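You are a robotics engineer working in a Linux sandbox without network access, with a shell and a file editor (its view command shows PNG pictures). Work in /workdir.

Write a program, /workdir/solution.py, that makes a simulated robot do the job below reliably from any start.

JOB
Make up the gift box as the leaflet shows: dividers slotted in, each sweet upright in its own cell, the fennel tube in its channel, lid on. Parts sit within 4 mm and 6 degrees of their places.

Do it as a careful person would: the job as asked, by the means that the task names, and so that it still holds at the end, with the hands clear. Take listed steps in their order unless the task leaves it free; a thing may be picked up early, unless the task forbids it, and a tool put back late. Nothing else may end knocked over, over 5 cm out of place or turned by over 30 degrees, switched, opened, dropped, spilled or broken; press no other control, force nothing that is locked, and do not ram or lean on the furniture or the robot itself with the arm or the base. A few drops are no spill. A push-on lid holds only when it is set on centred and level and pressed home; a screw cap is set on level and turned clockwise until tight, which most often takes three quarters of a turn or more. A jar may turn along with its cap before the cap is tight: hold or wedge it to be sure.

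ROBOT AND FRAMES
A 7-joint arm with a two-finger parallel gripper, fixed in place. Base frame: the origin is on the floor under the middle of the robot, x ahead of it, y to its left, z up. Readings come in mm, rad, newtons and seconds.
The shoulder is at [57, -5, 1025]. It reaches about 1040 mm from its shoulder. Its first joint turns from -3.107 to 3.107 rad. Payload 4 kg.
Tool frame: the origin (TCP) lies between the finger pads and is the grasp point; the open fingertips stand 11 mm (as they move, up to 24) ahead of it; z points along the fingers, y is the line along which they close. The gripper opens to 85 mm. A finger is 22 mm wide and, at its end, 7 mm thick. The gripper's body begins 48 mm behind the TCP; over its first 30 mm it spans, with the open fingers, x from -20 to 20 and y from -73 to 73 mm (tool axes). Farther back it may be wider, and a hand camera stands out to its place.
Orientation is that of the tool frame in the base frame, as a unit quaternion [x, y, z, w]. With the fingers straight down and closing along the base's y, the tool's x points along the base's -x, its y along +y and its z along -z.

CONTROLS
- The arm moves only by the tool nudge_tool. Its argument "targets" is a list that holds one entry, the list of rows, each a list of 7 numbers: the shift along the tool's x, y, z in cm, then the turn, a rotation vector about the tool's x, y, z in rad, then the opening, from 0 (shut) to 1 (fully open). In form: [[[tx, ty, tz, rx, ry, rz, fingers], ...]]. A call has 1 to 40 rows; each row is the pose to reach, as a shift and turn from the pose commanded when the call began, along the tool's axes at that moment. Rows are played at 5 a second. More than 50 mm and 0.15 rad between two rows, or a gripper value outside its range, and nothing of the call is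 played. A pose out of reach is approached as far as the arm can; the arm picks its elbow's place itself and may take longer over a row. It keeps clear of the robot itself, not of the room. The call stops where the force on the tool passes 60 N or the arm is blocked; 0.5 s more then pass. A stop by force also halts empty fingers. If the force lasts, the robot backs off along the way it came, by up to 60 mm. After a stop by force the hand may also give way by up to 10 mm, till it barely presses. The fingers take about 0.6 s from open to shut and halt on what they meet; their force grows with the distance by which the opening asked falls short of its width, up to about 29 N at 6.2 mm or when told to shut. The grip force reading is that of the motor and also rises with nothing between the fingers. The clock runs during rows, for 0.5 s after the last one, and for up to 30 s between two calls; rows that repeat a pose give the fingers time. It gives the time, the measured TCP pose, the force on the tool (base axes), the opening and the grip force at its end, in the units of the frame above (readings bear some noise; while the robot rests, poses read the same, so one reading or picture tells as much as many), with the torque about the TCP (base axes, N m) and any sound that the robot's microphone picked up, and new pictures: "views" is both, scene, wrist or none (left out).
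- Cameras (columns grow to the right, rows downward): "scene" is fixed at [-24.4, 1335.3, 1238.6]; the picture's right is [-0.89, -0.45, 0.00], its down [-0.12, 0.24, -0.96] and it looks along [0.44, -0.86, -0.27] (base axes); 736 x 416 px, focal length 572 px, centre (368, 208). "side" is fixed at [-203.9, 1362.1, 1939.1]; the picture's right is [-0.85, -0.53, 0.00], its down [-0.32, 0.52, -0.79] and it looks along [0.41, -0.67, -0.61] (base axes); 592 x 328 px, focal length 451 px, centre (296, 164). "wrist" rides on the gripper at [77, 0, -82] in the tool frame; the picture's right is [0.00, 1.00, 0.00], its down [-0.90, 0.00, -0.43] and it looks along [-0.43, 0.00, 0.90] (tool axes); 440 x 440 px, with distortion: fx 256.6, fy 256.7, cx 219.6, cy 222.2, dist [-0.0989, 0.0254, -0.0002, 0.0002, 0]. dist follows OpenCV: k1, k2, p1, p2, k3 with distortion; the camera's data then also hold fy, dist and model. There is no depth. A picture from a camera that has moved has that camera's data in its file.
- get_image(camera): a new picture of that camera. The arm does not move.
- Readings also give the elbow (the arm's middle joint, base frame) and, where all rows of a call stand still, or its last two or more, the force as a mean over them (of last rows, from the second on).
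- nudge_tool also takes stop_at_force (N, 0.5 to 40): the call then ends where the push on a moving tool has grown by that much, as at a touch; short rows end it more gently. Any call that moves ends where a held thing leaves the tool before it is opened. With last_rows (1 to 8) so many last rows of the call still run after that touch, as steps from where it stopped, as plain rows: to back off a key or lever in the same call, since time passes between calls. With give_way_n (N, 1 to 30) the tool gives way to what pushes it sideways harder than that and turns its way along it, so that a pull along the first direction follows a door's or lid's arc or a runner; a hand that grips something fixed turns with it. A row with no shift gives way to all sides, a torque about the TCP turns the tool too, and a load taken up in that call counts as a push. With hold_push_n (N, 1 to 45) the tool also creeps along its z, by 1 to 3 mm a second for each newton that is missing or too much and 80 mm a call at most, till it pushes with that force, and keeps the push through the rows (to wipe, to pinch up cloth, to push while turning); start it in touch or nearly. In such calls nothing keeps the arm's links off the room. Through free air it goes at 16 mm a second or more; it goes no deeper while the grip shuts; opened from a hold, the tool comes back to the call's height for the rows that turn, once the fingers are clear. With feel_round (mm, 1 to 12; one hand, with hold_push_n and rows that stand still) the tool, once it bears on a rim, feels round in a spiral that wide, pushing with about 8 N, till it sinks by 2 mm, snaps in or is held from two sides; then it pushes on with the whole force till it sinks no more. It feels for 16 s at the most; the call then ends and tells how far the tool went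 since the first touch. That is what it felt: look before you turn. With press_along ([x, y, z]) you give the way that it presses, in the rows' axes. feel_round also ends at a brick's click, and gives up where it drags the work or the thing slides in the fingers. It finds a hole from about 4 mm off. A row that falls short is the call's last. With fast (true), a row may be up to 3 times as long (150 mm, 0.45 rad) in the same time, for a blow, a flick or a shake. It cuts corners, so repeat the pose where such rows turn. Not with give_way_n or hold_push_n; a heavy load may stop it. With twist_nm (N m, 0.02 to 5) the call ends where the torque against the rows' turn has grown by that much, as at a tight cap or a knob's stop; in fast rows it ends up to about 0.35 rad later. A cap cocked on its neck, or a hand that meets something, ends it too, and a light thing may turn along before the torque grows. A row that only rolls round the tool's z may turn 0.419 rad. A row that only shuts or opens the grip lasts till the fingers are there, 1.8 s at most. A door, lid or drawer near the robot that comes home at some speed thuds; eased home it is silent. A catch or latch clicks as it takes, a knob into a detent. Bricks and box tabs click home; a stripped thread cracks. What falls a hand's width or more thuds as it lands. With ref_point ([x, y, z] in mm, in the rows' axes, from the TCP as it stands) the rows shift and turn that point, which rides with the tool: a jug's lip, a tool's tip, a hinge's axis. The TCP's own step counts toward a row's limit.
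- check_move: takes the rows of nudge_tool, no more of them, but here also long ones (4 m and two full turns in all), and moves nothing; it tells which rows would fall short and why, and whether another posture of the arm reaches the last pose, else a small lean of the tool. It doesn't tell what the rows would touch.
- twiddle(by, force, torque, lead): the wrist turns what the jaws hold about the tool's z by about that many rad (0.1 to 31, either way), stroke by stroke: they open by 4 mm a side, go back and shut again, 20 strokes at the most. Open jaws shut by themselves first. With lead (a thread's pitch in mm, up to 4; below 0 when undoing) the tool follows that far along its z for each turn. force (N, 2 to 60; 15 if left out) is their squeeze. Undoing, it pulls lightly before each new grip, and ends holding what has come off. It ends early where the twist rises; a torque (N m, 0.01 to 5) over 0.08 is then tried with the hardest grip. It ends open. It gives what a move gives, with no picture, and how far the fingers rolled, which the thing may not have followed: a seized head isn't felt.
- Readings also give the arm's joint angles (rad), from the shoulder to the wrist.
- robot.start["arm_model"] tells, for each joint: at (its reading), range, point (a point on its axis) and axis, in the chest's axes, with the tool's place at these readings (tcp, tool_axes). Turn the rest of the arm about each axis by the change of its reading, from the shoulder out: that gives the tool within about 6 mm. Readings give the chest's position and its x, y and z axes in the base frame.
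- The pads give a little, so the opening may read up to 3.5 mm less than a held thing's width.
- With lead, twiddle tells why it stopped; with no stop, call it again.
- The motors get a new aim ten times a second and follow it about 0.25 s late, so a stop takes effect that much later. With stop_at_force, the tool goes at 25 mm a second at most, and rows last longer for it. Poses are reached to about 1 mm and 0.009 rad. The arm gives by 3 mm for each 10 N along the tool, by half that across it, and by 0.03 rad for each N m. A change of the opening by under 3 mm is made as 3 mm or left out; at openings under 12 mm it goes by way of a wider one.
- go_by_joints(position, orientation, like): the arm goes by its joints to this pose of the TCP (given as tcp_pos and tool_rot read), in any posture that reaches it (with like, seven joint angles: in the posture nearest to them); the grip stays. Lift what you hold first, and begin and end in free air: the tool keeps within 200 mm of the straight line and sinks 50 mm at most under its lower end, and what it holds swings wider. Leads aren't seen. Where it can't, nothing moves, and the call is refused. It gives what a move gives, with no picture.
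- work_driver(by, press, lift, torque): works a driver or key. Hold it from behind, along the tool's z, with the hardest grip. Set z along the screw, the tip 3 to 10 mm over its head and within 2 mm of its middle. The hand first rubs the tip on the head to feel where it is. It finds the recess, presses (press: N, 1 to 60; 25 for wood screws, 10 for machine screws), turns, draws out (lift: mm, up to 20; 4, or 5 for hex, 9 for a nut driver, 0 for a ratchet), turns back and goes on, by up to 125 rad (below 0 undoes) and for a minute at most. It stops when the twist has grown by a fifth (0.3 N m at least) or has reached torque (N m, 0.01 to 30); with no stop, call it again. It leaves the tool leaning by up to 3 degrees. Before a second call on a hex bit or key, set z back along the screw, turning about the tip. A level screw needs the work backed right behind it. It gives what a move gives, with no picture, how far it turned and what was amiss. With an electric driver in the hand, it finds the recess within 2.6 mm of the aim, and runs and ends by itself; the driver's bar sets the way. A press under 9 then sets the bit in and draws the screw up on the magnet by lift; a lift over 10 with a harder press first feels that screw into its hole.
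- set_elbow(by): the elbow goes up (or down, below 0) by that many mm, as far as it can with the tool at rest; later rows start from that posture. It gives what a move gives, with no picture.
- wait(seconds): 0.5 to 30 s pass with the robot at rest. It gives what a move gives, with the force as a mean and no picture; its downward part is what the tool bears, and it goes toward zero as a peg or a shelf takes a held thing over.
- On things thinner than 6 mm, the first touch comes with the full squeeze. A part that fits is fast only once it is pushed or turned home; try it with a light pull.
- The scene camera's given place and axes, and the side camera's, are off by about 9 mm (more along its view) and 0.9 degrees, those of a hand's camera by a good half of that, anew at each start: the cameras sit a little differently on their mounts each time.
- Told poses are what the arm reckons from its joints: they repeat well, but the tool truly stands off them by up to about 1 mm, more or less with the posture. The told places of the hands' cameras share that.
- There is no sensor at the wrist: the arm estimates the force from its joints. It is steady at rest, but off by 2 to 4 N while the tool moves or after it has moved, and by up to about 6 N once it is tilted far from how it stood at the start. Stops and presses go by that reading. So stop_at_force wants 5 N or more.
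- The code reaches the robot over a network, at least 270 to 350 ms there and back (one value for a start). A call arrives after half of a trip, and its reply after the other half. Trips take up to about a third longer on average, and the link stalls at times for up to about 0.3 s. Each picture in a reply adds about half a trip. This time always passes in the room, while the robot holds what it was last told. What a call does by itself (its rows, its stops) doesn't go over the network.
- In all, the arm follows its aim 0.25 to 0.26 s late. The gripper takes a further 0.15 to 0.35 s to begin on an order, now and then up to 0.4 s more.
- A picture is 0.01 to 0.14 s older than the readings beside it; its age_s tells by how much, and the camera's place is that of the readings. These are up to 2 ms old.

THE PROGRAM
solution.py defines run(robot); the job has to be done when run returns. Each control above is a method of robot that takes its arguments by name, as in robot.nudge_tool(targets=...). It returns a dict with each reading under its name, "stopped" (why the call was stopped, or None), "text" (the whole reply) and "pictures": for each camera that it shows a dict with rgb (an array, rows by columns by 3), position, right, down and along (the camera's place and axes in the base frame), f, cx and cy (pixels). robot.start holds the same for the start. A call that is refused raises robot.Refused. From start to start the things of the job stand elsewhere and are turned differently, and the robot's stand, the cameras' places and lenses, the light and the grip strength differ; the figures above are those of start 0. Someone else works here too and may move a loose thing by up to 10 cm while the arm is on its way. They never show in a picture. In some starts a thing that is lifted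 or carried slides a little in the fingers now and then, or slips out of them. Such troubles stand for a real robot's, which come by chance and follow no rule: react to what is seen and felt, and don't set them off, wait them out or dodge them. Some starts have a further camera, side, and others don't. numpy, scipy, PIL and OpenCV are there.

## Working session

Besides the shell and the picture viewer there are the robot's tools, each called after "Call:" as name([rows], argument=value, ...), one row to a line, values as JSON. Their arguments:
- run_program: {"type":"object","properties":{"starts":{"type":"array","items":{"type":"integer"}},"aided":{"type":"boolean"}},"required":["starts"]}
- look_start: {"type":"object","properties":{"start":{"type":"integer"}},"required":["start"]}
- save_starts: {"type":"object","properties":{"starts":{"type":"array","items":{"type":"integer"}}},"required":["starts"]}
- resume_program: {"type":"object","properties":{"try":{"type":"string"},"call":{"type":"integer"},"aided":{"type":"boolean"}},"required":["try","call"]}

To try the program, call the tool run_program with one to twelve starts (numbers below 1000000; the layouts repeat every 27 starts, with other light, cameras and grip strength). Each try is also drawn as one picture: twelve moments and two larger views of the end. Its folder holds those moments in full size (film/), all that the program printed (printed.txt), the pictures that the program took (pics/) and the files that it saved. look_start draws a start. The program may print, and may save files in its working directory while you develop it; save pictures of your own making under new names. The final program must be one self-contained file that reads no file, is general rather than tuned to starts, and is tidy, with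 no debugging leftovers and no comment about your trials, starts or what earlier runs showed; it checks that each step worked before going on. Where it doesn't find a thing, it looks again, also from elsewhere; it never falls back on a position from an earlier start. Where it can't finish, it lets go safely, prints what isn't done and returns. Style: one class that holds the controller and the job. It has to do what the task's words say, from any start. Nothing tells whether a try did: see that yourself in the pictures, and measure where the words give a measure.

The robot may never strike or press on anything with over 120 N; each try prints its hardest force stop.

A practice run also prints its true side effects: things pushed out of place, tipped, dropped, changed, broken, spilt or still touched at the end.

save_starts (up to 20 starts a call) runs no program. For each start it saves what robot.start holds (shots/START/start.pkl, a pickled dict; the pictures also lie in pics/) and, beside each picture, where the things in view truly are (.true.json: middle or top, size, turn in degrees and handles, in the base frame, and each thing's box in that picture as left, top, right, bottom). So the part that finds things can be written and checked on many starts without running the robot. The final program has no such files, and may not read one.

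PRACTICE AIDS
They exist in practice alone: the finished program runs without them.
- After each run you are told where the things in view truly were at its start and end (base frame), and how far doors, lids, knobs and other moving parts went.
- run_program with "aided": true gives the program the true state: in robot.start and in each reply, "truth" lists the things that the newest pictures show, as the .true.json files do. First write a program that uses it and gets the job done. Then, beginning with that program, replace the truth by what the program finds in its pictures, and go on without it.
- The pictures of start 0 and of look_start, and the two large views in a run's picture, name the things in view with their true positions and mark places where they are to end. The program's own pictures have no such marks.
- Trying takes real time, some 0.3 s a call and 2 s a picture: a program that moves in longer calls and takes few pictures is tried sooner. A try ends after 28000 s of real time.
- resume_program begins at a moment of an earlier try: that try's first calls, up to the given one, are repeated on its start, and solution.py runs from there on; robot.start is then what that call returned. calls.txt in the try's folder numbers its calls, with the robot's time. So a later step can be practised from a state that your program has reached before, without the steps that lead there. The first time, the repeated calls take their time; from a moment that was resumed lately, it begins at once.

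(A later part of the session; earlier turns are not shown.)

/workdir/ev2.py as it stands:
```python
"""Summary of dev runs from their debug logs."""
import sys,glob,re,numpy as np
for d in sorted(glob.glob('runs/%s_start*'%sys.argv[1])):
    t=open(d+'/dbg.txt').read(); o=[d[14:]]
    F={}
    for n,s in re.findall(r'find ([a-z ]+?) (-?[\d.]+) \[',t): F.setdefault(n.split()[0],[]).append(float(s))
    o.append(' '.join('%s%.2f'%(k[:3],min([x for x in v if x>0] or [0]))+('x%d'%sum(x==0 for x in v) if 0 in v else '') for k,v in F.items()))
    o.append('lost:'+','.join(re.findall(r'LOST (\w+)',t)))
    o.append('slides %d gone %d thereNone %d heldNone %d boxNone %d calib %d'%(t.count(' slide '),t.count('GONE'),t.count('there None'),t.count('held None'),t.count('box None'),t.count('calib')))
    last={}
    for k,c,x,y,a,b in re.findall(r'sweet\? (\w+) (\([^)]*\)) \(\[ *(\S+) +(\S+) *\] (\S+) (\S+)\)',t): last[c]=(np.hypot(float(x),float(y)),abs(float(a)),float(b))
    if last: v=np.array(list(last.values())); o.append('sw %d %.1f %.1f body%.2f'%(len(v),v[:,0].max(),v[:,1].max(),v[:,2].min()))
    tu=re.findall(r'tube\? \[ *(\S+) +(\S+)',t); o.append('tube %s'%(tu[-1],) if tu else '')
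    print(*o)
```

```bash
cd /workdir && grep -n "def \|^class " p2.py && grep -n "raise_elbow" -A22 p2.py | sed -n 1,70p
```

```text
6:def finger_outline(opening):
16:def hand_outline(opening):
24:def box_blocks(box, inside):
32:def headroom(tool, opening, blocks, sweets=(), floor=TRAY):
45:def room_to_grip(tool, wide, narrow, *surroundings, **options):
50:def divider_outline(length):
55:def awkward(tool, rise):
60:def unmasked(view):
66:class GiftBoxPacker:
69:    def __init__(self, robot):
85:    def read(self, reply):
90:    def path(self, stations, step):
108:    def play(self, poses, look=False, pressing=False, **options):
130:    def move(self, *stations, opening=None, step=45.0, look=False):
141:    def raise_elbow(self):
150:    def travel(self, target, **options):
158:    def lower(self, target, force=7.0, step=3.0):
164:    def rise(self, height, **options):
167:    def feel_home(self, seat, clear, force, offsets):
178:    def grip(self, opening):
184:    def grip_softly(self, asked, least):
198:    def lift(self, name, thing, outline, height):
205:    def let_go(self, opening):
210:    def put_back(self):
222:    def slide(self, touch, opening, change):
238:    def view(self):
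244:    def look_over(self, point, height, heading=None, pitch=20 * DEG, back=0.0):
252:    def look_round(self, point):
257:    def survey(self, shift=(0, 0)):
261:    def find(self, name, search, least):
281:    def box_blocks(self):
284:    def look_at_box(self, box):
288:    def find_box(self):
306:    def balance_colours(self):
308:        def search(view, centre, radius):
319:    def calibrate_camera(self):
335:    def box_in(self, view, within, least_hits=0):
343:    def check_box(self):
352:    def hover(self, place, bottom, go):
373:    def find_rack(self):
382:    def check_rack(self):
390:    def in_box(self, number):
394:    def divider_is_in(self, number):
408:    def see_divider(self, top, length):
422:    def take_divider(self, top, length):
436:    def see_held_divider(self, view, length):
445:    def carry_divider(self, number):
446:        def seat(held):
479:    def spare_count(self, length):
482:    def slot_divider(self, number):
495:    def other_dividers(self, number):
500:    def divider_blocks(self, number):
508:    def board_edge(self):
513:    def see_fallen_divider(self, number):
515:        def without_others(view):
521:        def search(view, *_):
534:    def edge_pose(self, held):
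549:    def plan_divider_grasp(self, divider, length, blocks, failed):
578:    def fetch_divider(self, divider, length, blocks, grasp, opening):
609:    def drag_divider(self, divider, length, blocks):
618:    def push_upright(self, edge):
628:    def rescue_divider(self, number):
663:    def sweet_in_cell(self, kind, cell):
672:    def sweet_is_in(self, kind, cell, within=3.7, turn=5.5 * DEG):
677:    def loose_sweets(self, view, kind, centre, radius):
681:    def set_down_pose(self, cell, held):
690:    def plan_sweet_grasp(self, sweet, kind, cell, others):
705:    def take_sweet(self, kind, cell):
707:        def search(view, centre, radius):
736:    def carry_sweet(self, kind, cell):
737:        def release(held):
757:    def centre_sweet(self, kind, cell):
771:    def cell_is_filled(self, kind, cell):
779:    def place_sweet(self, kind, cell):
790:    def boxed_sweets(self):
795:    def see_fallen_sweet(self, kind, near, standing):
797:        def fit(point, radius):
817:    def plan_fallen_grasp(self, sweet, shape, others, failed):
842:    def near_leaflet(self, tool, pitch):
846:    def plan_righting(self, spot, others):
860:    def rescue_sweet(self, kind, lost):
893:    def tube_place(self):
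896:    def tube_offset(self):
908:    def tube_is_in(self):
912:    def tube_hand(self, tube, pitches, rise):
921:    def find_tube(self):
922:        def search(view, centre, radius):
928:    def carry_tube(self):
949:        def release(held):
966:    def rescue_tube(self):
991:    def centre_tube(self):
1003:    def lay_tube(self):
1015:    def lid_pose(self, place, held):
1019:    def lid_place(self):
1022:    def lid_is_on(self):
1028:    def see_lid(self):
1030:        def search(view, centre, radius):
1039:    def take_lid(self):
1063:    def seat_lid(self):
1077:    def close_lid(self):
1090:    def achieve(self, attempt, is_done, *which):
1097:    def find_things(self):
1104:    def slot_dividers(self):
1109:    def fill_cells(self):
1117:    def run(self):
1134:    def withdraw(self):
1143:def run(robot):
141:    def raise_elbow(self):
142-        """Takes an arm that stands with its elbow to the side into its upright posture, far from the joints' stops."""
143-        if abs(self.reply["joint angles"][2]) > 0.9:
144-            tool = pose((420, 0, BENCH + 330)) @ hand_axes(0, 0)
145-            self.read(self.robot.go_by_joints(position=tool[:3, 3].tolist(), like=UPRIGHT_POSTURE,
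146-                                              orientation=Rotation.from_matrix(tool[:3, :3]).as_quat().tolist()))
147-            self.aim = self.tool
148-            dbg("posture", self.reply["joint angles"], self.reply["stopped"])  # DBG
149-
150-    def travel(self, target, **options):
151-        """Moves by way of a safe height."""
152-        stations = [target]
153-        if np.linalg.norm((target - self.aim)[:2, 3]) > 30:
154-            stations = [shifted(end, dz=TRAVEL_HEIGHT - end[2, 3]) for end in (self.aim, target)
155-                        if end[2, 3] < TRAVEL_HEIGHT - 5] + stations
156-        return self.move(*stations, **options)
157-
158-    def lower(self, target, force=7.0, step=3.0):
159-        """Goes to a pose gently, till it is there or meets something. Gives the height that is left."""
160-        self.play(self.path([target], step), pressing=True, stop_at_force=force)
161-        dbg("  lower", self.tool[2, 3] - target[2, 3], self.reply["ft_force"], (self.reply["stopped"] or "")[:50])  # DBG
162-        return self.tool[2, 3] - target[2, 3]
163-
--
1098:        self.raise_elbow()
1099-        self.survey()
1100-        self.balance_colours()
1101-        self.calibrate_camera()
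1102-        self.find_box()
1103-
1104-    def slot_dividers(self):
1105-        self.find_rack()
1106-        for number in range(len(DIVIDERS)):
1107-            self.achieve(self.slot_divider, self.divider_is_in, number)
1108-
1109-    def fill_cells(self):
1110-        """Puts each sweet in its cell, or back to its middle. No sweet is carried over an empty cell."""
1111-        found = [sweet[:3, 3] for view in self.overview for kind in ("barfi", "peda")
1112-                 for _, sweet in self.loose_sweets(view, kind, view.camera[:3, 3] + [60, 0, 0], 240)]
1113-        tray = apply(inverse(self.box), np.median(found or [self.box[:3, 3]], axis=0))
1114-        for kind, cell in sorted(CELLS, key=lambda entry: np.linalg.norm(tray[:2] - entry[1])):
1115-            self.achieve(self.place_sweet, self.sweet_is_in, kind, cell)
1116-
1117-    def run(self):
1118-        steps = [("finding the box", self.find_things),
1119-                 ("slotting in the dividers", self.slot_dividers),
1120-                 ("putting the sweets in their cells", self.fill_cells),
```

Call:
run_program(starts=[2030,2025,2036,1006,1008,2028,2035,2048])

```text
start 2030: the program ran to its end; ended at 808 s after 311 calls; force stops 0; side effects: none; picture: runs/046_start2030/film.png
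truly, at the start (base frame, mm): open gift box middle [585.0, 91.0, 777.0], turned -66.0 degrees; long divider middle [575.0, 362.0, 778.0], turned 1.0 degrees; long divider middle [575.0, 337.0, 778.0], turned 1.0 degrees; short divider middle [575.0, 312.0, 778.0], turned 1.0 degrees; short divider middle [576.0, 287.0, 778.0], turned 1.0 degrees; short divider middle [576.0, 262.0, 778.0], turned 1.0 degrees; gift box lid middle [532.0, 541.0, 785.0], turned 93.0 degrees; orange laddu middle [492.0, -105.0, 778.0], turned 166.0 degrees; orange laddu middle [501.0, -185.0, 778.0], turned -93.0 degrees; orange laddu middle [498.0, -249.0, 778.0], turned -93.0 degrees; pistachio barfi middle [556.0, -124.0, 778.0], turned -93.0 degrees; pistachio barfi middle [553.0, -188.0, 778.0], turned -93.0 degrees; pistachio barfi middle [550.0, -252.0, 778.0], turned -93.0 degrees; brown peda middle [608.0, -127.0, 778.0], turned -93.0 degrees; brown peda middle [605.0, -191.0, 778.0], turned -93.0 degrees; brown peda middle [605.0, -240.0, 778.0], turned 179.0 degrees
truly, at the end (base frame, mm): open gift box middle [585.0, 90.0, 777.0], turned -66.0 degrees; long divider middle [596.0, 95.0, 774.0], turned -66.0 degrees; long divider middle [554.0, 76.0, 774.0], turned -66.0 degrees; short divider middle [557.0, 128.0, 774.0], turned 24.0 degrees; short divider middle [575.0, 86.0, 774.0], turned 24.0 degrees; short divider middle [594.0, 44.0, 774.0], turned 24.0 degrees; gift box lid middle [586.0, 90.0, 797.0], turned 114.0 degrees; orange laddu middle [590.0, 168.0, 778.0], turned 114.0 degrees; orange laddu middle [565.0, 109.0, 778.0], turned -48.0 degrees; orange laddu middle [543.0, 47.0, 778.0], turned -44.0 degrees; pistachio barfi middle [607.0, 125.0, 778.0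], turned -65.0 degrees; pistachio barfi middle [561.0, 4.0, 778.0], turned -65.0 degrees; pistachio barfi middle [584.0, 65.0, 778.0], turned -65.0 degrees; brown peda middle [507.0, 129.0, 778.0], turned -56.0 degrees; brown peda middle [627.0, 83.0, 778.0], turned -53.0 degrees; brown peda middle [603.0, 23.0, 778.0], turned 164.0 degrees
The gift box is made up.

start 2025: the program ran to its end; ended at 918 s after 373 calls; force stops 0; side effects: none; picture: runs/046_start2025/film.png
truly, at the start (base frame, mm): open gift box middle [680.0, 167.0, 777.0], turned -128.0 degrees; long divider middle [605.0, 422.0, 778.0], turned 0.0 degrees; long divider middle [605.0, 397.0, 778.0], turned 0.0 degrees; short divider middle [605.0, 372.0, 778.0], turned 0.0 degrees; short divider middle [605.0, 347.0, 778.0], turned 0.0 degrees; short divider middle [605.0, 322.0, 778.0], turned 0.0 degrees; gift box lid middle [649.0, 563.0, 786.0], turned 175.0 degrees; orange laddu middle [541.0, -57.0, 778.0], turned -80.0 degrees; orange laddu middle [552.0, -120.0, 778.0], turned -80.0 degrees; orange laddu middle [565.0, -203.0, 778.0], turned 177.0 degrees; pistachio barfi middle [592.0, -47.0, 778.0], turned -80.0 degrees; pistachio barfi middle [603.0, -110.0, 778.0], turned -80.0 degrees; pistachio barfi middle [615.0, -173.0, 778.0], turned -80.0 degrees; brown peda middle [643.0, -38.0, 778.0], turned -80.0 degrees; brown peda middle [654.0, -101.0, 778.0], turned -80.0 degrees; brown peda middle [666.0, -164.0, 778.0], turned -80.0 degrees
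truly, at the end (base frame, mm): open gift box middle [681.0, 167.0, 777.0], turned -128.0 degrees; long divider middle [690.0, 159.0, 774.0], turned 52.0 degrees; long divider middle [654.0, 188.0, 774.0], turned 52.0 degrees; short divider middle [701.0, 209.0, 774.0], turned -38.0 degrees; short divider middle [672.0, 173.0, 774.0], turned -38.0 degrees; short divider middle [644.0, 137.0, 774.0], turned -38.0 degrees; gift box lid middle [682.0, 166.0, 797.0], turned -128.0 degrees; orange laddu middle [685.0, 194.0, 778.0], turned -16.0 degrees; orange laddu middle [749.0, 201.0, 778.0], turned -20.0 degrees; orange laddu middle [621.0, 184.0, 778.0], turned 155.0 degrees; pistachio barfi middle [593.0, 148.0, 778.0], turned -38.0 degrees; pistachio barfi middle [658.0, 156.0, 778.0], turned -38.0 degrees; pistachio barfi middle [724.0, 165.0, 778.0], turned 52.0 degrees; brown peda middle [678.0, 255.0, 778.0], turned -24.0 degrees; brown peda middle [693.0, 127.0, 778.0], turned -84.0 degrees; brown peda middle [630.0, 120.0, 778.0], turned -3.0 degrees
The gift box is made up.

start 2036: the program ran to its end; ended at 930 s after 363 calls; force stops 0; side effects: none; picture: runs/046_start2036/film.png
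truly, at the start (base frame, mm): open gift box middle [545.0, 227.0, 777.0], turned -39.0 degrees; long divider middle [570.0, 516.0, 778.0], turned 6.0 degrees; long divider middle [572.0, 491.0, 778.0], turned 6.0 degrees; short divider middle [575.0, 466.0, 778.0], turned 6.0 degrees; short divider middle [578.0, 441.0, 778.0], turned 6.0 degrees; short divider middle [580.0, 416.0, 778.0], turned 6.0 degrees; gift box lid middle [542.0, 717.0, 785.0], turned 5.0 degrees; orange laddu middle [459.0, 42.0, 778.0], turned -96.0 degrees; orange laddu middle [453.0, -22.0, 778.0], turned -96.0 degrees; orange laddu middle [447.0, -86.0, 778.0], turned -96.0 degrees; pistachio barfi middle [511.0, 37.0, 778.0], turned -96.0 degrees; pistachio barfi middle [505.0, -27.0, 778.0], turned -96.0 degrees; pistachio barfi middle [499.0, -91.0, 778.0], turned -96.0 degrees; brown peda middle [563.0, 32.0, 778.0], turned -96.0 degrees; brown peda middle [557.0, -32.0, 778.0], turned -96.0 degrees; brown peda middle [551.0, -96.0, 778.0], turned -96.0 degrees
truly, at the end (base frame, mm): open gift box middle [544.0, 227.0, 777.0], turned -39.0 degrees; long divider middle [551.0, 235.0, 774.0], turned -39.0 degrees; long divider middle [523.0, 200.0, 774.0], turned -39.0 degrees; short divider middle [502.0, 246.0, 774.0], turned 51.0 degrees; short divider middle [537.0, 218.0, 774.0], turned 51.0 degrees; short divider middle [573.0, 189.0, 774.0], turned 51.0 degrees; gift box lid middle [546.0, 227.0, 797.0], turned -39.0 degrees; orange laddu middle [511.0, 297.0, 778.0], turned -143.0 degrees; orange laddu middle [519.0, 233.0, 778.0], turned -29.0 degrees; orange laddu middle [526.0, 168.0, 778.0], turned -33.0 degrees; pistachio barfi middle [547.0, 268.0, 778.0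], turned -38.0 degrees; brown peda middle [589.0, 175.0, 778.0], turned -136.0 degrees; brown peda middle [455.0, 227.0, 778.0], turned -46.0 degrees; coconut sweet middle [621.0, 213.0, 778.0], turned -134.0 degrees; coconut sweet middle [483.0, 263.0, 778.0], turned -121.0 degrees; coconut sweet middle [490.0, 197.0, 778.0], turned -36.0 degrees
The gift box is made up.

start 1006: the program ran to its end; ended at 868 s after 344 calls; force stops 0; side effects: none; picture: runs/046_start1006/film.png
truly, at the start (base frame, mm): open gift box middle [715.0, 145.0, 777.0], turned 124.0 degrees; long divider middle [670.0, 420.0, 778.0], turned 0.0 degrees; long divider middle [670.0, 395.0, 778.0], turned 0.0 degrees; short divider middle [670.0, 370.0, 778.0], turned 0.0 degrees; short divider middle [670.0, 345.0, 778.0], turned 0.0 degrees; short divider middle [670.0, 320.0, 778.0], turned 0.0 degrees; gift box lid middle [681.0, 572.0, 786.0], turned -31.0 degrees; orange laddu middle [601.0, -68.0, 778.0], turned -88.0 degrees; orange laddu middle [604.0, -131.0, 778.0], turned -88.0 degrees; orange laddu middle [606.0, -195.0, 778.0], turned -88.0 degrees; pistachio barfi middle [653.0, -65.0, 778.0], turned -88.0 degrees; pistachio barfi middle [655.0, -129.0, 778.0], turned -88.0 degrees; pistachio barfi middle [658.0, -193.0, 778.0], turned -88.0 degrees; brown peda middle [705.0, -63.0, 778.0], turned -88.0 degrees; brown peda middle [707.0, -127.0, 778.0], turned -88.0 degrees; brown peda middle [710.0, -191.0, 778.0], turned -88.0 degrees
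truly, at the end (base frame, mm): open gift box middle [715.0, 145.0, 777.0], turned 124.0 degrees; long divider middle [705.0, 138.0, 774.0], turned -56.0 degrees; long divider middle [743.0, 164.0, 774.0], turned -56.0 degrees; short divider middle [750.0, 114.0, 774.0], turned 34.0 degrees; short divider middle [725.0, 151.0, 774.0], turned 34.0 degrees; short divider middle [698.0, 189.0, 774.0], turned 34.0 degrees; gift box lid middle [716.0, 144.0, 797.0], turned -56.0 degrees; orange laddu middle [749.0, 197.0, 778.0], turned -50.0 degrees; orange laddu middle [737.0, 132.0, 778.0], turned -44.0 degrees; orange laddu middle [725.0, 69.0, 778.0], turned -133.0 degrees; pistachio barfi middle [699.0, 104.0, 778.0], turned -55.0 degrees; pistachio barfi middle [711.0, 169.0, 778.0], turned -56.0 degrees; pistachio barfi middle [724.0, 233.0, 778.0], turned -56.0 degrees; brown peda middle [686.0, 206.0, 778.0], turned -139.0 degrees; brown peda middle [673.0, 145.0, 778.0], turned -44.0 degrees; brown peda middle [799.0, 120.0, 778.0], turned -41.0 degrees
The gift box is made up.

start 1008: the program ran to its end; ended at 979 s after 394 calls; force stops 0; side effects: none; picture: runs/046_start1008/film.png
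truly, at the start (base frame, mm): open gift box middle [719.0, 74.0, 777.0], turned 113.0 degrees; long divider middle [666.0, 374.0, 778.0], turned -5.0 degrees; long divider middle [664.0, 349.0, 778.0], turned -5.0 degrees; short divider middle [662.0, 324.0, 778.0], turned -5.0 degrees; short divider middle [660.0, 299.0, 778.0], turned -5.0 degrees; short divider middle [658.0, 274.0, 778.0], turned -5.0 degrees; gift box lid middle [663.0, 541.0, 786.0], turned -97.0 degrees; orange laddu middle [607.0, -113.0, 778.0], turned -95.0 degrees; orange laddu middle [601.0, -177.0, 778.0], turned -95.0 degrees; orange laddu middle [595.0, -240.0, 778.0], turned -95.0 degrees; pistachio barfi middle [659.0, -118.0, 778.0], turned -95.0 degrees; pistachio barfi middle [653.0, -182.0, 778.0], turned -95.0 degrees; pistachio barfi middle [647.0, -245.0, 778.0], turned -95.0 degrees; brown peda middle [711.0, -123.0, 778.0], turned -95.0 degrees; brown peda middle [705.0, -186.0, 778.0], turned -95.0 degrees; brown peda middle [699.0, -250.0, 778.0], turned -95.0 degrees
truly, at the end (base frame, mm): open gift box middle [720.0, 75.0, 777.0], turned 113.0 degrees; long divider middle [709.0, 70.0, 774.0], turned -67.0 degrees; long divider middle [751.0, 88.0, 774.0], turned -67.0 degrees; short divider middle [748.0, 36.0, 774.0], turned 23.0 degrees; short divider middle [730.0, 79.0, 774.0], turned 23.0 degrees; short divider middle [712.0, 121.0, 774.0], turned 23.0 degrees; gift box lid middle [662.0, 540.0, 786.0], turned -97.0 degrees; orange laddu middle [714.0, -3.0, 778.0], turned -151.0 degrees; orange laddu middle [738.0, 59.0, 778.0], turned -58.0 degrees; orange laddu middle [762.0, 121.0, 778.0], turned -53.0 degrees; pistachio barfi middle [696.0, 39.0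, 778.0], turned -66.0 degrees; pistachio barfi middle [720.0, 101.0, 778.0], turned -72.0 degrees; pistachio barfi middle [647.0, -245.0, 778.0], turned -95.0 degrees; brown peda middle [709.0, -54.0, 774.0], turned -107.0 degrees; brown peda middle [678.0, 82.0, 778.0], turned -56.0 degrees; brown peda middle [799.0, 35.0, 778.0], turned -53.0 degrees
Stopped: several tries failed. Not done: putting the sweets in their cells; laying the fennel tube in its channel; checking the sweets once more; putting the lid on.

start 2028: the program ran to its end; ended at 876 s after 339 calls; force stops 0; side effects: none; picture: runs/046_start2028/film.png
truly, at the start (base frame, mm): open gift box middle [707.0, 164.0, 777.0], turned 84.0 degrees; long divider middle [663.0, 422.0, 778.0], turned 0.0 degrees; long divider middle [663.0, 397.0, 778.0], turned 0.0 degrees; short divider middle [663.0, 372.0, 778.0], turned 0.0 degrees; short divider middle [663.0, 347.0, 778.0], turned 0.0 degrees; short divider middle [662.0, 322.0, 778.0], turned 0.0 degrees; gift box lid middle [709.0, 563.0, 786.0], turned -76.0 degrees; orange laddu middle [600.0, -55.0, 778.0], turned -94.0 degrees; orange laddu middle [596.0, -119.0, 778.0], turned -94.0 degrees; orange laddu middle [592.0, -182.0, 778.0], turned -94.0 degrees; pistachio barfi middle [652.0, -58.0, 778.0], turned -94.0 degrees; pistachio barfi middle [648.0, -122.0, 778.0], turned -94.0 degrees; pistachio barfi middle [643.0, -186.0, 778.0], turned -94.0 degrees; brown peda middle [704.0, -62.0, 778.0], turned -94.0 degrees; brown peda middle [700.0, -126.0, 778.0], turned -94.0 degrees; brown peda middle [695.0, -190.0, 778.0], turned -94.0 degrees
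truly, at the end (base frame, mm): open gift box middle [708.0, 164.0, 777.0], turned 83.0 degrees; long divider middle [697.0, 166.0, 774.0], turned 83.0 degrees; long divider middle [742.0, 160.0, 774.0], turned 84.0 degrees; short divider middle [714.0, 117.0, 774.0], turned -7.0 degrees; short divider middle [720.0, 163.0, 774.0], turned -7.0 degrees; short divider middle [724.0, 209.0, 774.0], turned -7.0 degrees; gift box lid middle [708.0, 165.0, 797.0], turned -96.0 degrees; orange laddu middle [665.0, 100.0, 778.0], turned 2.0 degrees; orange laddu middle [716.0, 140.0, 778.0], turned -90.0 degrees; orange laddu middle [768.0, 181.0, 778.0], turned -83.0 degrees; pistachio barfi middle [771.0, 229.0, 778.0], turned -96.0 degrees; pistachio barfi middle [721.0, 187.0, 778.0], turned -96.0 degrees; pistachio barfi middle [669.0, 145.0, 778.0], turned -96.0 degrees; brown peda middle [728.0, 231.0, 778.0], turned -13.0 degrees; brown peda middle [756.0, 90.0, 778.0], turned -97.0 degrees; brown peda middle [675.0, 191.0, 778.0], turned -83.0 degrees
The gift box is made up.

start 2035: the program ran to its end; ended at 937 s after 348 calls; force stops 0; side effects: none; picture: runs/046_start2035/film.png
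truly, at the start (base frame, mm): open gift box middle [545.0, 98.0, 777.0], turned 68.0 degrees; long divider middle [520.0, 370.0, 778.0], turned 0.0 degrees; long divider middle [520.0, 345.0, 778.0], turned 0.0 degrees; short divider middle [520.0, 320.0, 778.0], turned 0.0 degrees; short divider middle [520.0, 295.0, 778.0], turned 0.0 degrees; short divider middle [520.0, 270.0, 778.0], turned 0.0 degrees; gift box lid middle [545.0, 536.0, 786.0], turned 16.0 degrees; orange laddu middle [446.0, -134.0, 778.0], turned -85.0 degrees; orange laddu middle [452.0, -198.0, 778.0], turned -85.0 degrees; orange laddu middle [457.0, -261.0, 778.0], turned -85.0 degrees; pistachio barfi middle [498.0, -129.0, 778.0], turned -85.0 degrees; pistachio barfi middle [504.0, -193.0, 778.0], turned -85.0 degrees; pistachio barfi middle [509.0, -257.0, 778.0], turned -85.0 degrees; brown peda middle [550.0, -125.0, 778.0], turned -85.0 degrees; brown peda middle [555.0, -189.0, 778.0], turned -85.0 degrees; brown peda middle [561.0, -252.0, 778.0], turned -85.0 degrees
truly, at the end (base frame, mm): open gift box middle [546.0, 98.0, 777.0], turned 68.0 degrees; long divider middle [534.0, 102.0, 774.0], turned 68.0 degrees; long divider middle [577.0, 85.0, 774.0], turned 68.0 degrees; short divider middle [538.0, 51.0, 774.0], turned -23.0 degrees; short divider middle [556.0, 94.0, 774.0], turned -23.0 degrees; short divider middle [573.0, 136.0, 774.0], turned -23.0 degrees; gift box lid middle [546.0, 98.0, 797.0], turned 68.0 degrees; orange laddu middle [609.0, 99.0, 778.0], turned -98.0 degrees; orange laddu middle [547.0, 72.0, 778.0], turned -87.0 degrees; orange laddu middle [486.0, 47.0, 778.0], turned 18.0 degrees; pistachio barfi middle [505.0, 89.0, 778.0],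 turned -113.0 degrees; pistachio barfi middle [564.0, 114.0, 778.0], turned -113.0 degrees; pistachio barfi middle [625.0, 139.0, 778.0], turned -112.0 degrees; brown peda middle [572.0, 12.0, 778.0], turned -94.0 degrees; brown peda middle [523.0, 134.0, 778.0], turned -95.0 degrees; brown peda middle [582.0, 156.0, 778.0], turned 12.0 degrees
The gift box is made up.

start 2048: the program ran to its end; ended at 863 s after 337 calls; force stops 0; side effects: none; picture: runs/046_start2048/film.png
truly, at the start (base frame, mm): open gift box middle [689.0, 241.0, 777.0], turned -111.0 degrees; long divider middle [606.0, 502.0, 778.0], turned -2.0 degrees; long divider middle [605.0, 477.0, 778.0], turned -2.0 degrees; short divider middle [605.0, 452.0, 778.0], turned -2.0 degrees; short divider middle [604.0, 427.0, 778.0], turned -2.0 degrees; short divider middle [603.0, 402.0, 778.0], turned -2.0 degrees; gift box lid middle [613.0, 666.0, 786.0], turned 103.0 degrees; orange laddu middle [550.0, 52.0, 778.0], turned -92.0 degrees; orange laddu middle [549.0, -12.0, 778.0], turned -92.0 degrees; orange laddu middle [546.0, -96.0, 778.0], turned -102.0 degrees; pistachio barfi middle [602.0, 50.0, 778.0], turned -92.0 degrees; pistachio barfi middle [601.0, -14.0, 778.0], turned -92.0 degrees; pistachio barfi middle [599.0, -78.0, 778.0], turned -92.0 degrees; brown peda middle [654.0, 49.0, 778.0], turned -92.0 degrees; brown peda middle [653.0, -15.0, 778.0], turned -92.0 degrees; brown peda middle [651.0, -79.0, 778.0], turned -92.0 degrees
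truly, at the end (base frame, mm): open gift box middle [689.0, 241.0, 777.0], turned -111.0 degrees; long divider middle [700.0, 237.0, 774.0], turned 69.0 degrees; long divider middle [657.0, 253.0, 774.0], turned 69.0 degrees; short divider middle [695.0, 288.0, 774.0], turned -21.0 degrees; short divider middle [678.0, 245.0, 774.0], turned -21.0 degrees; short divider middle [662.0, 203.0, 774.0], turned -21.0 degrees; gift box lid middle [690.0, 240.0, 797.0], turned 69.0 degrees; orange laddu middle [628.0, 240.0, 778.0], turned -118.0 degrees; orange laddu middle [687.0, 267.0, 778.0], turned -107.0 degrees; orange laddu middle [745.0, 294.0, 778.0], turned -14.0 degrees; pistachio barfi middle [730.0, 251.0, 778.0], turned -111.0 degrees; pistachio barfi middle [671.0, 225.0, 778.0], turned -111.0 degrees; pistachio barfi middle [610.0, 198.0, 778.0], turned -110.0 degrees; brown peda middle [714.0, 208.0, 778.0], turned -114.0 degrees; brown peda middle [654.0, 182.0, 778.0], turned -26.0 degrees; brown peda middle [658.0, 326.0, 778.0], turned -13.0 degrees
The gift box is made up.
```

```bash
cd /workdir && python3 ev2.py 046 2>&1 | head -60; tail -90 runs/046_start1008/dbg.txt | cut -c1-220
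```

```text
1006 box0.89 rac0.98 lad0.79x1 bar0.94 pin0.72 ped0.99 fen0.80 lid0.86 lost: slides 5 gone 0 thereNone 0 heldNone 0 boxNone 2 calib 1 sw 12 2.0 1.4 body0.53 tube ('0.', '0.3')
1008 box0.76 rac0.97 div1.12 lad0.95 pin1.00 bar0.98 ped0.97 lost:divider,peda slides 7 gone 0 thereNone 1 heldNone 0 boxNone 3 calib 1 sw 10 2.0 3.4 body0.84 
2025 box0.89 rac0.98 pin1.00 ped1.00 bar0.98 lad0.96 fen0.86 lid0.80 lost: slides 8 gone 0 thereNone 0 heldNone 0 boxNone 2 calib 1 sw 12 1.7 1.7 body0.87 tube ('-1.8', '-0.3')
2028 box0.94 rac0.97 lad0.96 pin1.00 ped1.00 bar0.98 fen0.90 lid0.92 lost: slides 5 gone 0 thereNone 1 heldNone 0 boxNone 3 calib 1 sw 12 2.3 1.3 body0.89 tube ('2.2', '-0.95')
2030 box0.97 rac0.97 div1.06 bar0.98 ped1.00 lad0.94 pin1.00 fen0.88 lid0.86 lost:divider slides 1 gone 0 thereNone 0 heldNone 0 boxNone 0 calib 1 sw 12 1.8 1.3 body0.89 tube ('0.8', '0.22')
2035 box0.95 rac0.98 div1.09 ped1.00 pin0.98 lad0.93 bar0.98 fen0.89 lid0.86 lost:divider,divider slides 3 gone 0 thereNone 0 heldNone 0 boxNone 3 calib 1 sw 12 2.3 1.2 body0.80 tube ('1.', '-1.15')
2036 box0.91 rac0.99 bar0.99 lad0.91 ped1.00 pin0.97 fen0.86 lid0.89 lost: slides 7 gone 0 thereNone 0 heldNone 0 boxNone 1 calib 1 sw 12 2.3 1.4 body0.84 tube ('-1.2', '-0.24')
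2048 box0.94 rac0.98 pin1.00 ped0.97 bar0.99 lad0.95 fen0.88 lid0.81 lost: slides 5 gone 0 thereNone 0 heldNone 0 boxNone 2 calib 1 sw 12 1.8 0.8 body0.87 tube ('-0.2', '0.59')
#286   box ([718.07  73.65 760.26] 113.33 53)
#286   held ([-1.79 -0.11] 0.88) 35.50 3.90
#288   lower -0.06 (1.30 1.10 0.90) 
#291   box ([718.57  73.81 759.81] 113.31 120)
#291   sweet? barfi (23 -11) ([0.68 0.58] -6.29 0.99)
#293   lower 0.26 (0.30 2.00 0.80) 
#304   slide (0.60 0.80 0.10 0.10 0.50 0.70 0.80 1.20 1.10 3.50)
#306   box ([718.57  73.77 759.85] 113.31 122)
#306   sweet? barfi (23 -11) ([0.68 0.58] -3.38 0.99)
#306   sweet? barfi (23 -11) ([0.68 0.58] -3.38 0.99)
#307 find pink 1.00 [ 759.98 -129.26] 0.00
#308 sweet pink [ 761.98 -129.26  764.  ] 3 -9.69 12.00 1.00 1.00
#309   there ([-0.46  0.33] 1.00)
#310   lower 0.07 (2.20 0.10 0.80) 
#311   grip 33.26 35.50 8.80
#313   grip 34.10 35.50 3.50
#315   box ([719.13  73.96 759.92] 113.33 28)
#315   held ([ 1.1  -0.48] 0.85) 35.50 3.70
#317   lower 0.13 (1.10 0.60 0.50) 
#320   box ([718.49  73.75 759.8 ] 113.32 122)
#320   sweet? pink (69 35) ([-0.04  3.94] 0.00 1.00)
#322   lower 0.16 (0.30 1.10 0.30) 
#333   slide (0.10 0.00 0.20 0.20 1.00 0.90 0.80 0.70 0.80 3.50)
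#335   box ([718.5   73.68 759.9 ] 113.32 121)
#335   sweet? pink (69 35) ([-0.42  1.05] 0.00 1.00)
#335   sweet? pink (69 35) ([-0.42  1.05] 0.00 1.00)
#336 find laddu 0.95 [ 594.98 -238.76] 0.00
#337 sweet laddu [ 594.58 -241.16  764.  ] 2 -22.28 12.00 0.98 0.96
#338   there None
#339   box ([718.22  73.71 759.93] 113.31 121)
#339   sweet? laddu (23 -57) None
#340 find laddu 0.97 [ 605.48 -178.76] 0.00
#341 sweet laddu [ 605.08 -177.96  764.  ] 2 -22.85 12.00 0.97 0.96
#342   there ([0. 0.] 0.99)
#343   lower -0.13 (0.60 2.10 -0.80) 
#344   grip 33.21 34.80 3.30
#346   box ([716.78  74.33 760.57] 111.93 31)
#346   held ([-1.42 -0.26] 1.00) 34.80 3.20
#348   lower -0.30 (1.90 1.10 1.50) 
#351   box ([718.62  73.76 759.83] 113.30 123)
#351   sweet? laddu (23 -57) ([ 2.   -0.42] 0.00 0.93)
#351   sweet? laddu (23 -57) ([ 2.   -0.42] 0.00 0.93)
#352 find peda 1.00 [ 710.48 -121.76] 0.00
#353 sweet peda [ 709.68 -123.36  764.  ] 1 -16.77 12.00 1.00 1.00
#354   there ([-0.5   0.27] 0.92)
#355   lower -0.03 (2.40 0.40 1.00) 
#356   grip 33.43 35.10 3.70
#358 !! stopped in row 6: the held thing left the tool; the commanded pose is now the measured one ()
#358 LOST peda [702.9   5.  834.6] 33.30 33.43
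#360   box ([718.7   73.65 759.82] 113.32 120)
#361   box ([718.72  73.71 759.8 ] 113.31 121)
#362   box ([718.71  73.72 759.84] 113.30 120)
#362 RESCUE peda 2 11 [706.09   2.26 802.29]
#365   fallen? 0.43 [708.63 -57.02 772.29] 11.49
#368   fallen 0.65 [707.6  -56.   773.94] 3.46
#368   sweet? peda (69 -11) None
#369 find peda 0.98 [709.1 -53. ] 0.00
#370 sweet peda [707.5 -54.2 760. ] 1 -6.74 12.00 0.96 0.96
#371   there ([ 0.05 -0.4 ] 0.68)
#372   lower 23.27 (0.10 0.20 1.90) stopped in row 4: the force on the tool changed by
#374   box ([718.7   73.74 759.98] 113.33 124)
#374   sweet? peda (69 -11) None
#375 find peda 0.98 [707.6 -54.5] 0.00
#376 sweet peda [707.6 -54.1 760. ] 1 -5.99 12.00 0.96 0.96
#377   there ([-0.31 -0.84] 0.69)
#378   lower 23.77 (-0.20 1.70 1.70) stopped in row 4: the force on the tool changed by
#380   box ([718.81  73.64 759.89] 113.40 122)
#380   sweet? peda (69 -11) None
#381 find peda 0.97 [707.6 -53. ] 0.00
#382 sweet peda [707.6 -54.2 760. ] 1 -9.62 12.00 0.95 0.96
#383   there ([ 0.13 -0.79] 0.68)
#384   lower 23.47 (0.30 0.20 1.60) stopped in row 3: the force on the tool changed by
#386   box ([718.85  73.5  759.86] 113.41 120)
#386   sweet? peda (69 -11) None
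#387 find peda 0.97 [707.6 -53. ] 0.00
#388 sweet peda [707.6 -54.2 760. ] 1 -7.22 12.00 0.96 0.97
#389   there ([ 0.05 -0.4 ] 0.66)
#390   lower 23.57 (-0.60 0.80 2.90) stopped in row 4: the force on the tool changed by
#392   box ([718.84  73.71 759.66] 113.43 121)
#392   sweet? peda (69 -11) None
Traceback (most recent call last):
  File "solution.py", line 2052, in run
    step()
    ~~~~^^
  File "solution.py", line 2041, in fill_cells
    self.achieve(self.place_sweet, self.sweet_is_in, kind, cell)
    ~~~~~~~~~~~~^^^^^^^^^^^^^^^^^^^^^^^^^^^^^^^^^^^^^^^^^^^^^^^^
  File "solution.py", line 2021, in achieve
    raise RuntimeError("several tries failed")
RuntimeError: several tries failed
```

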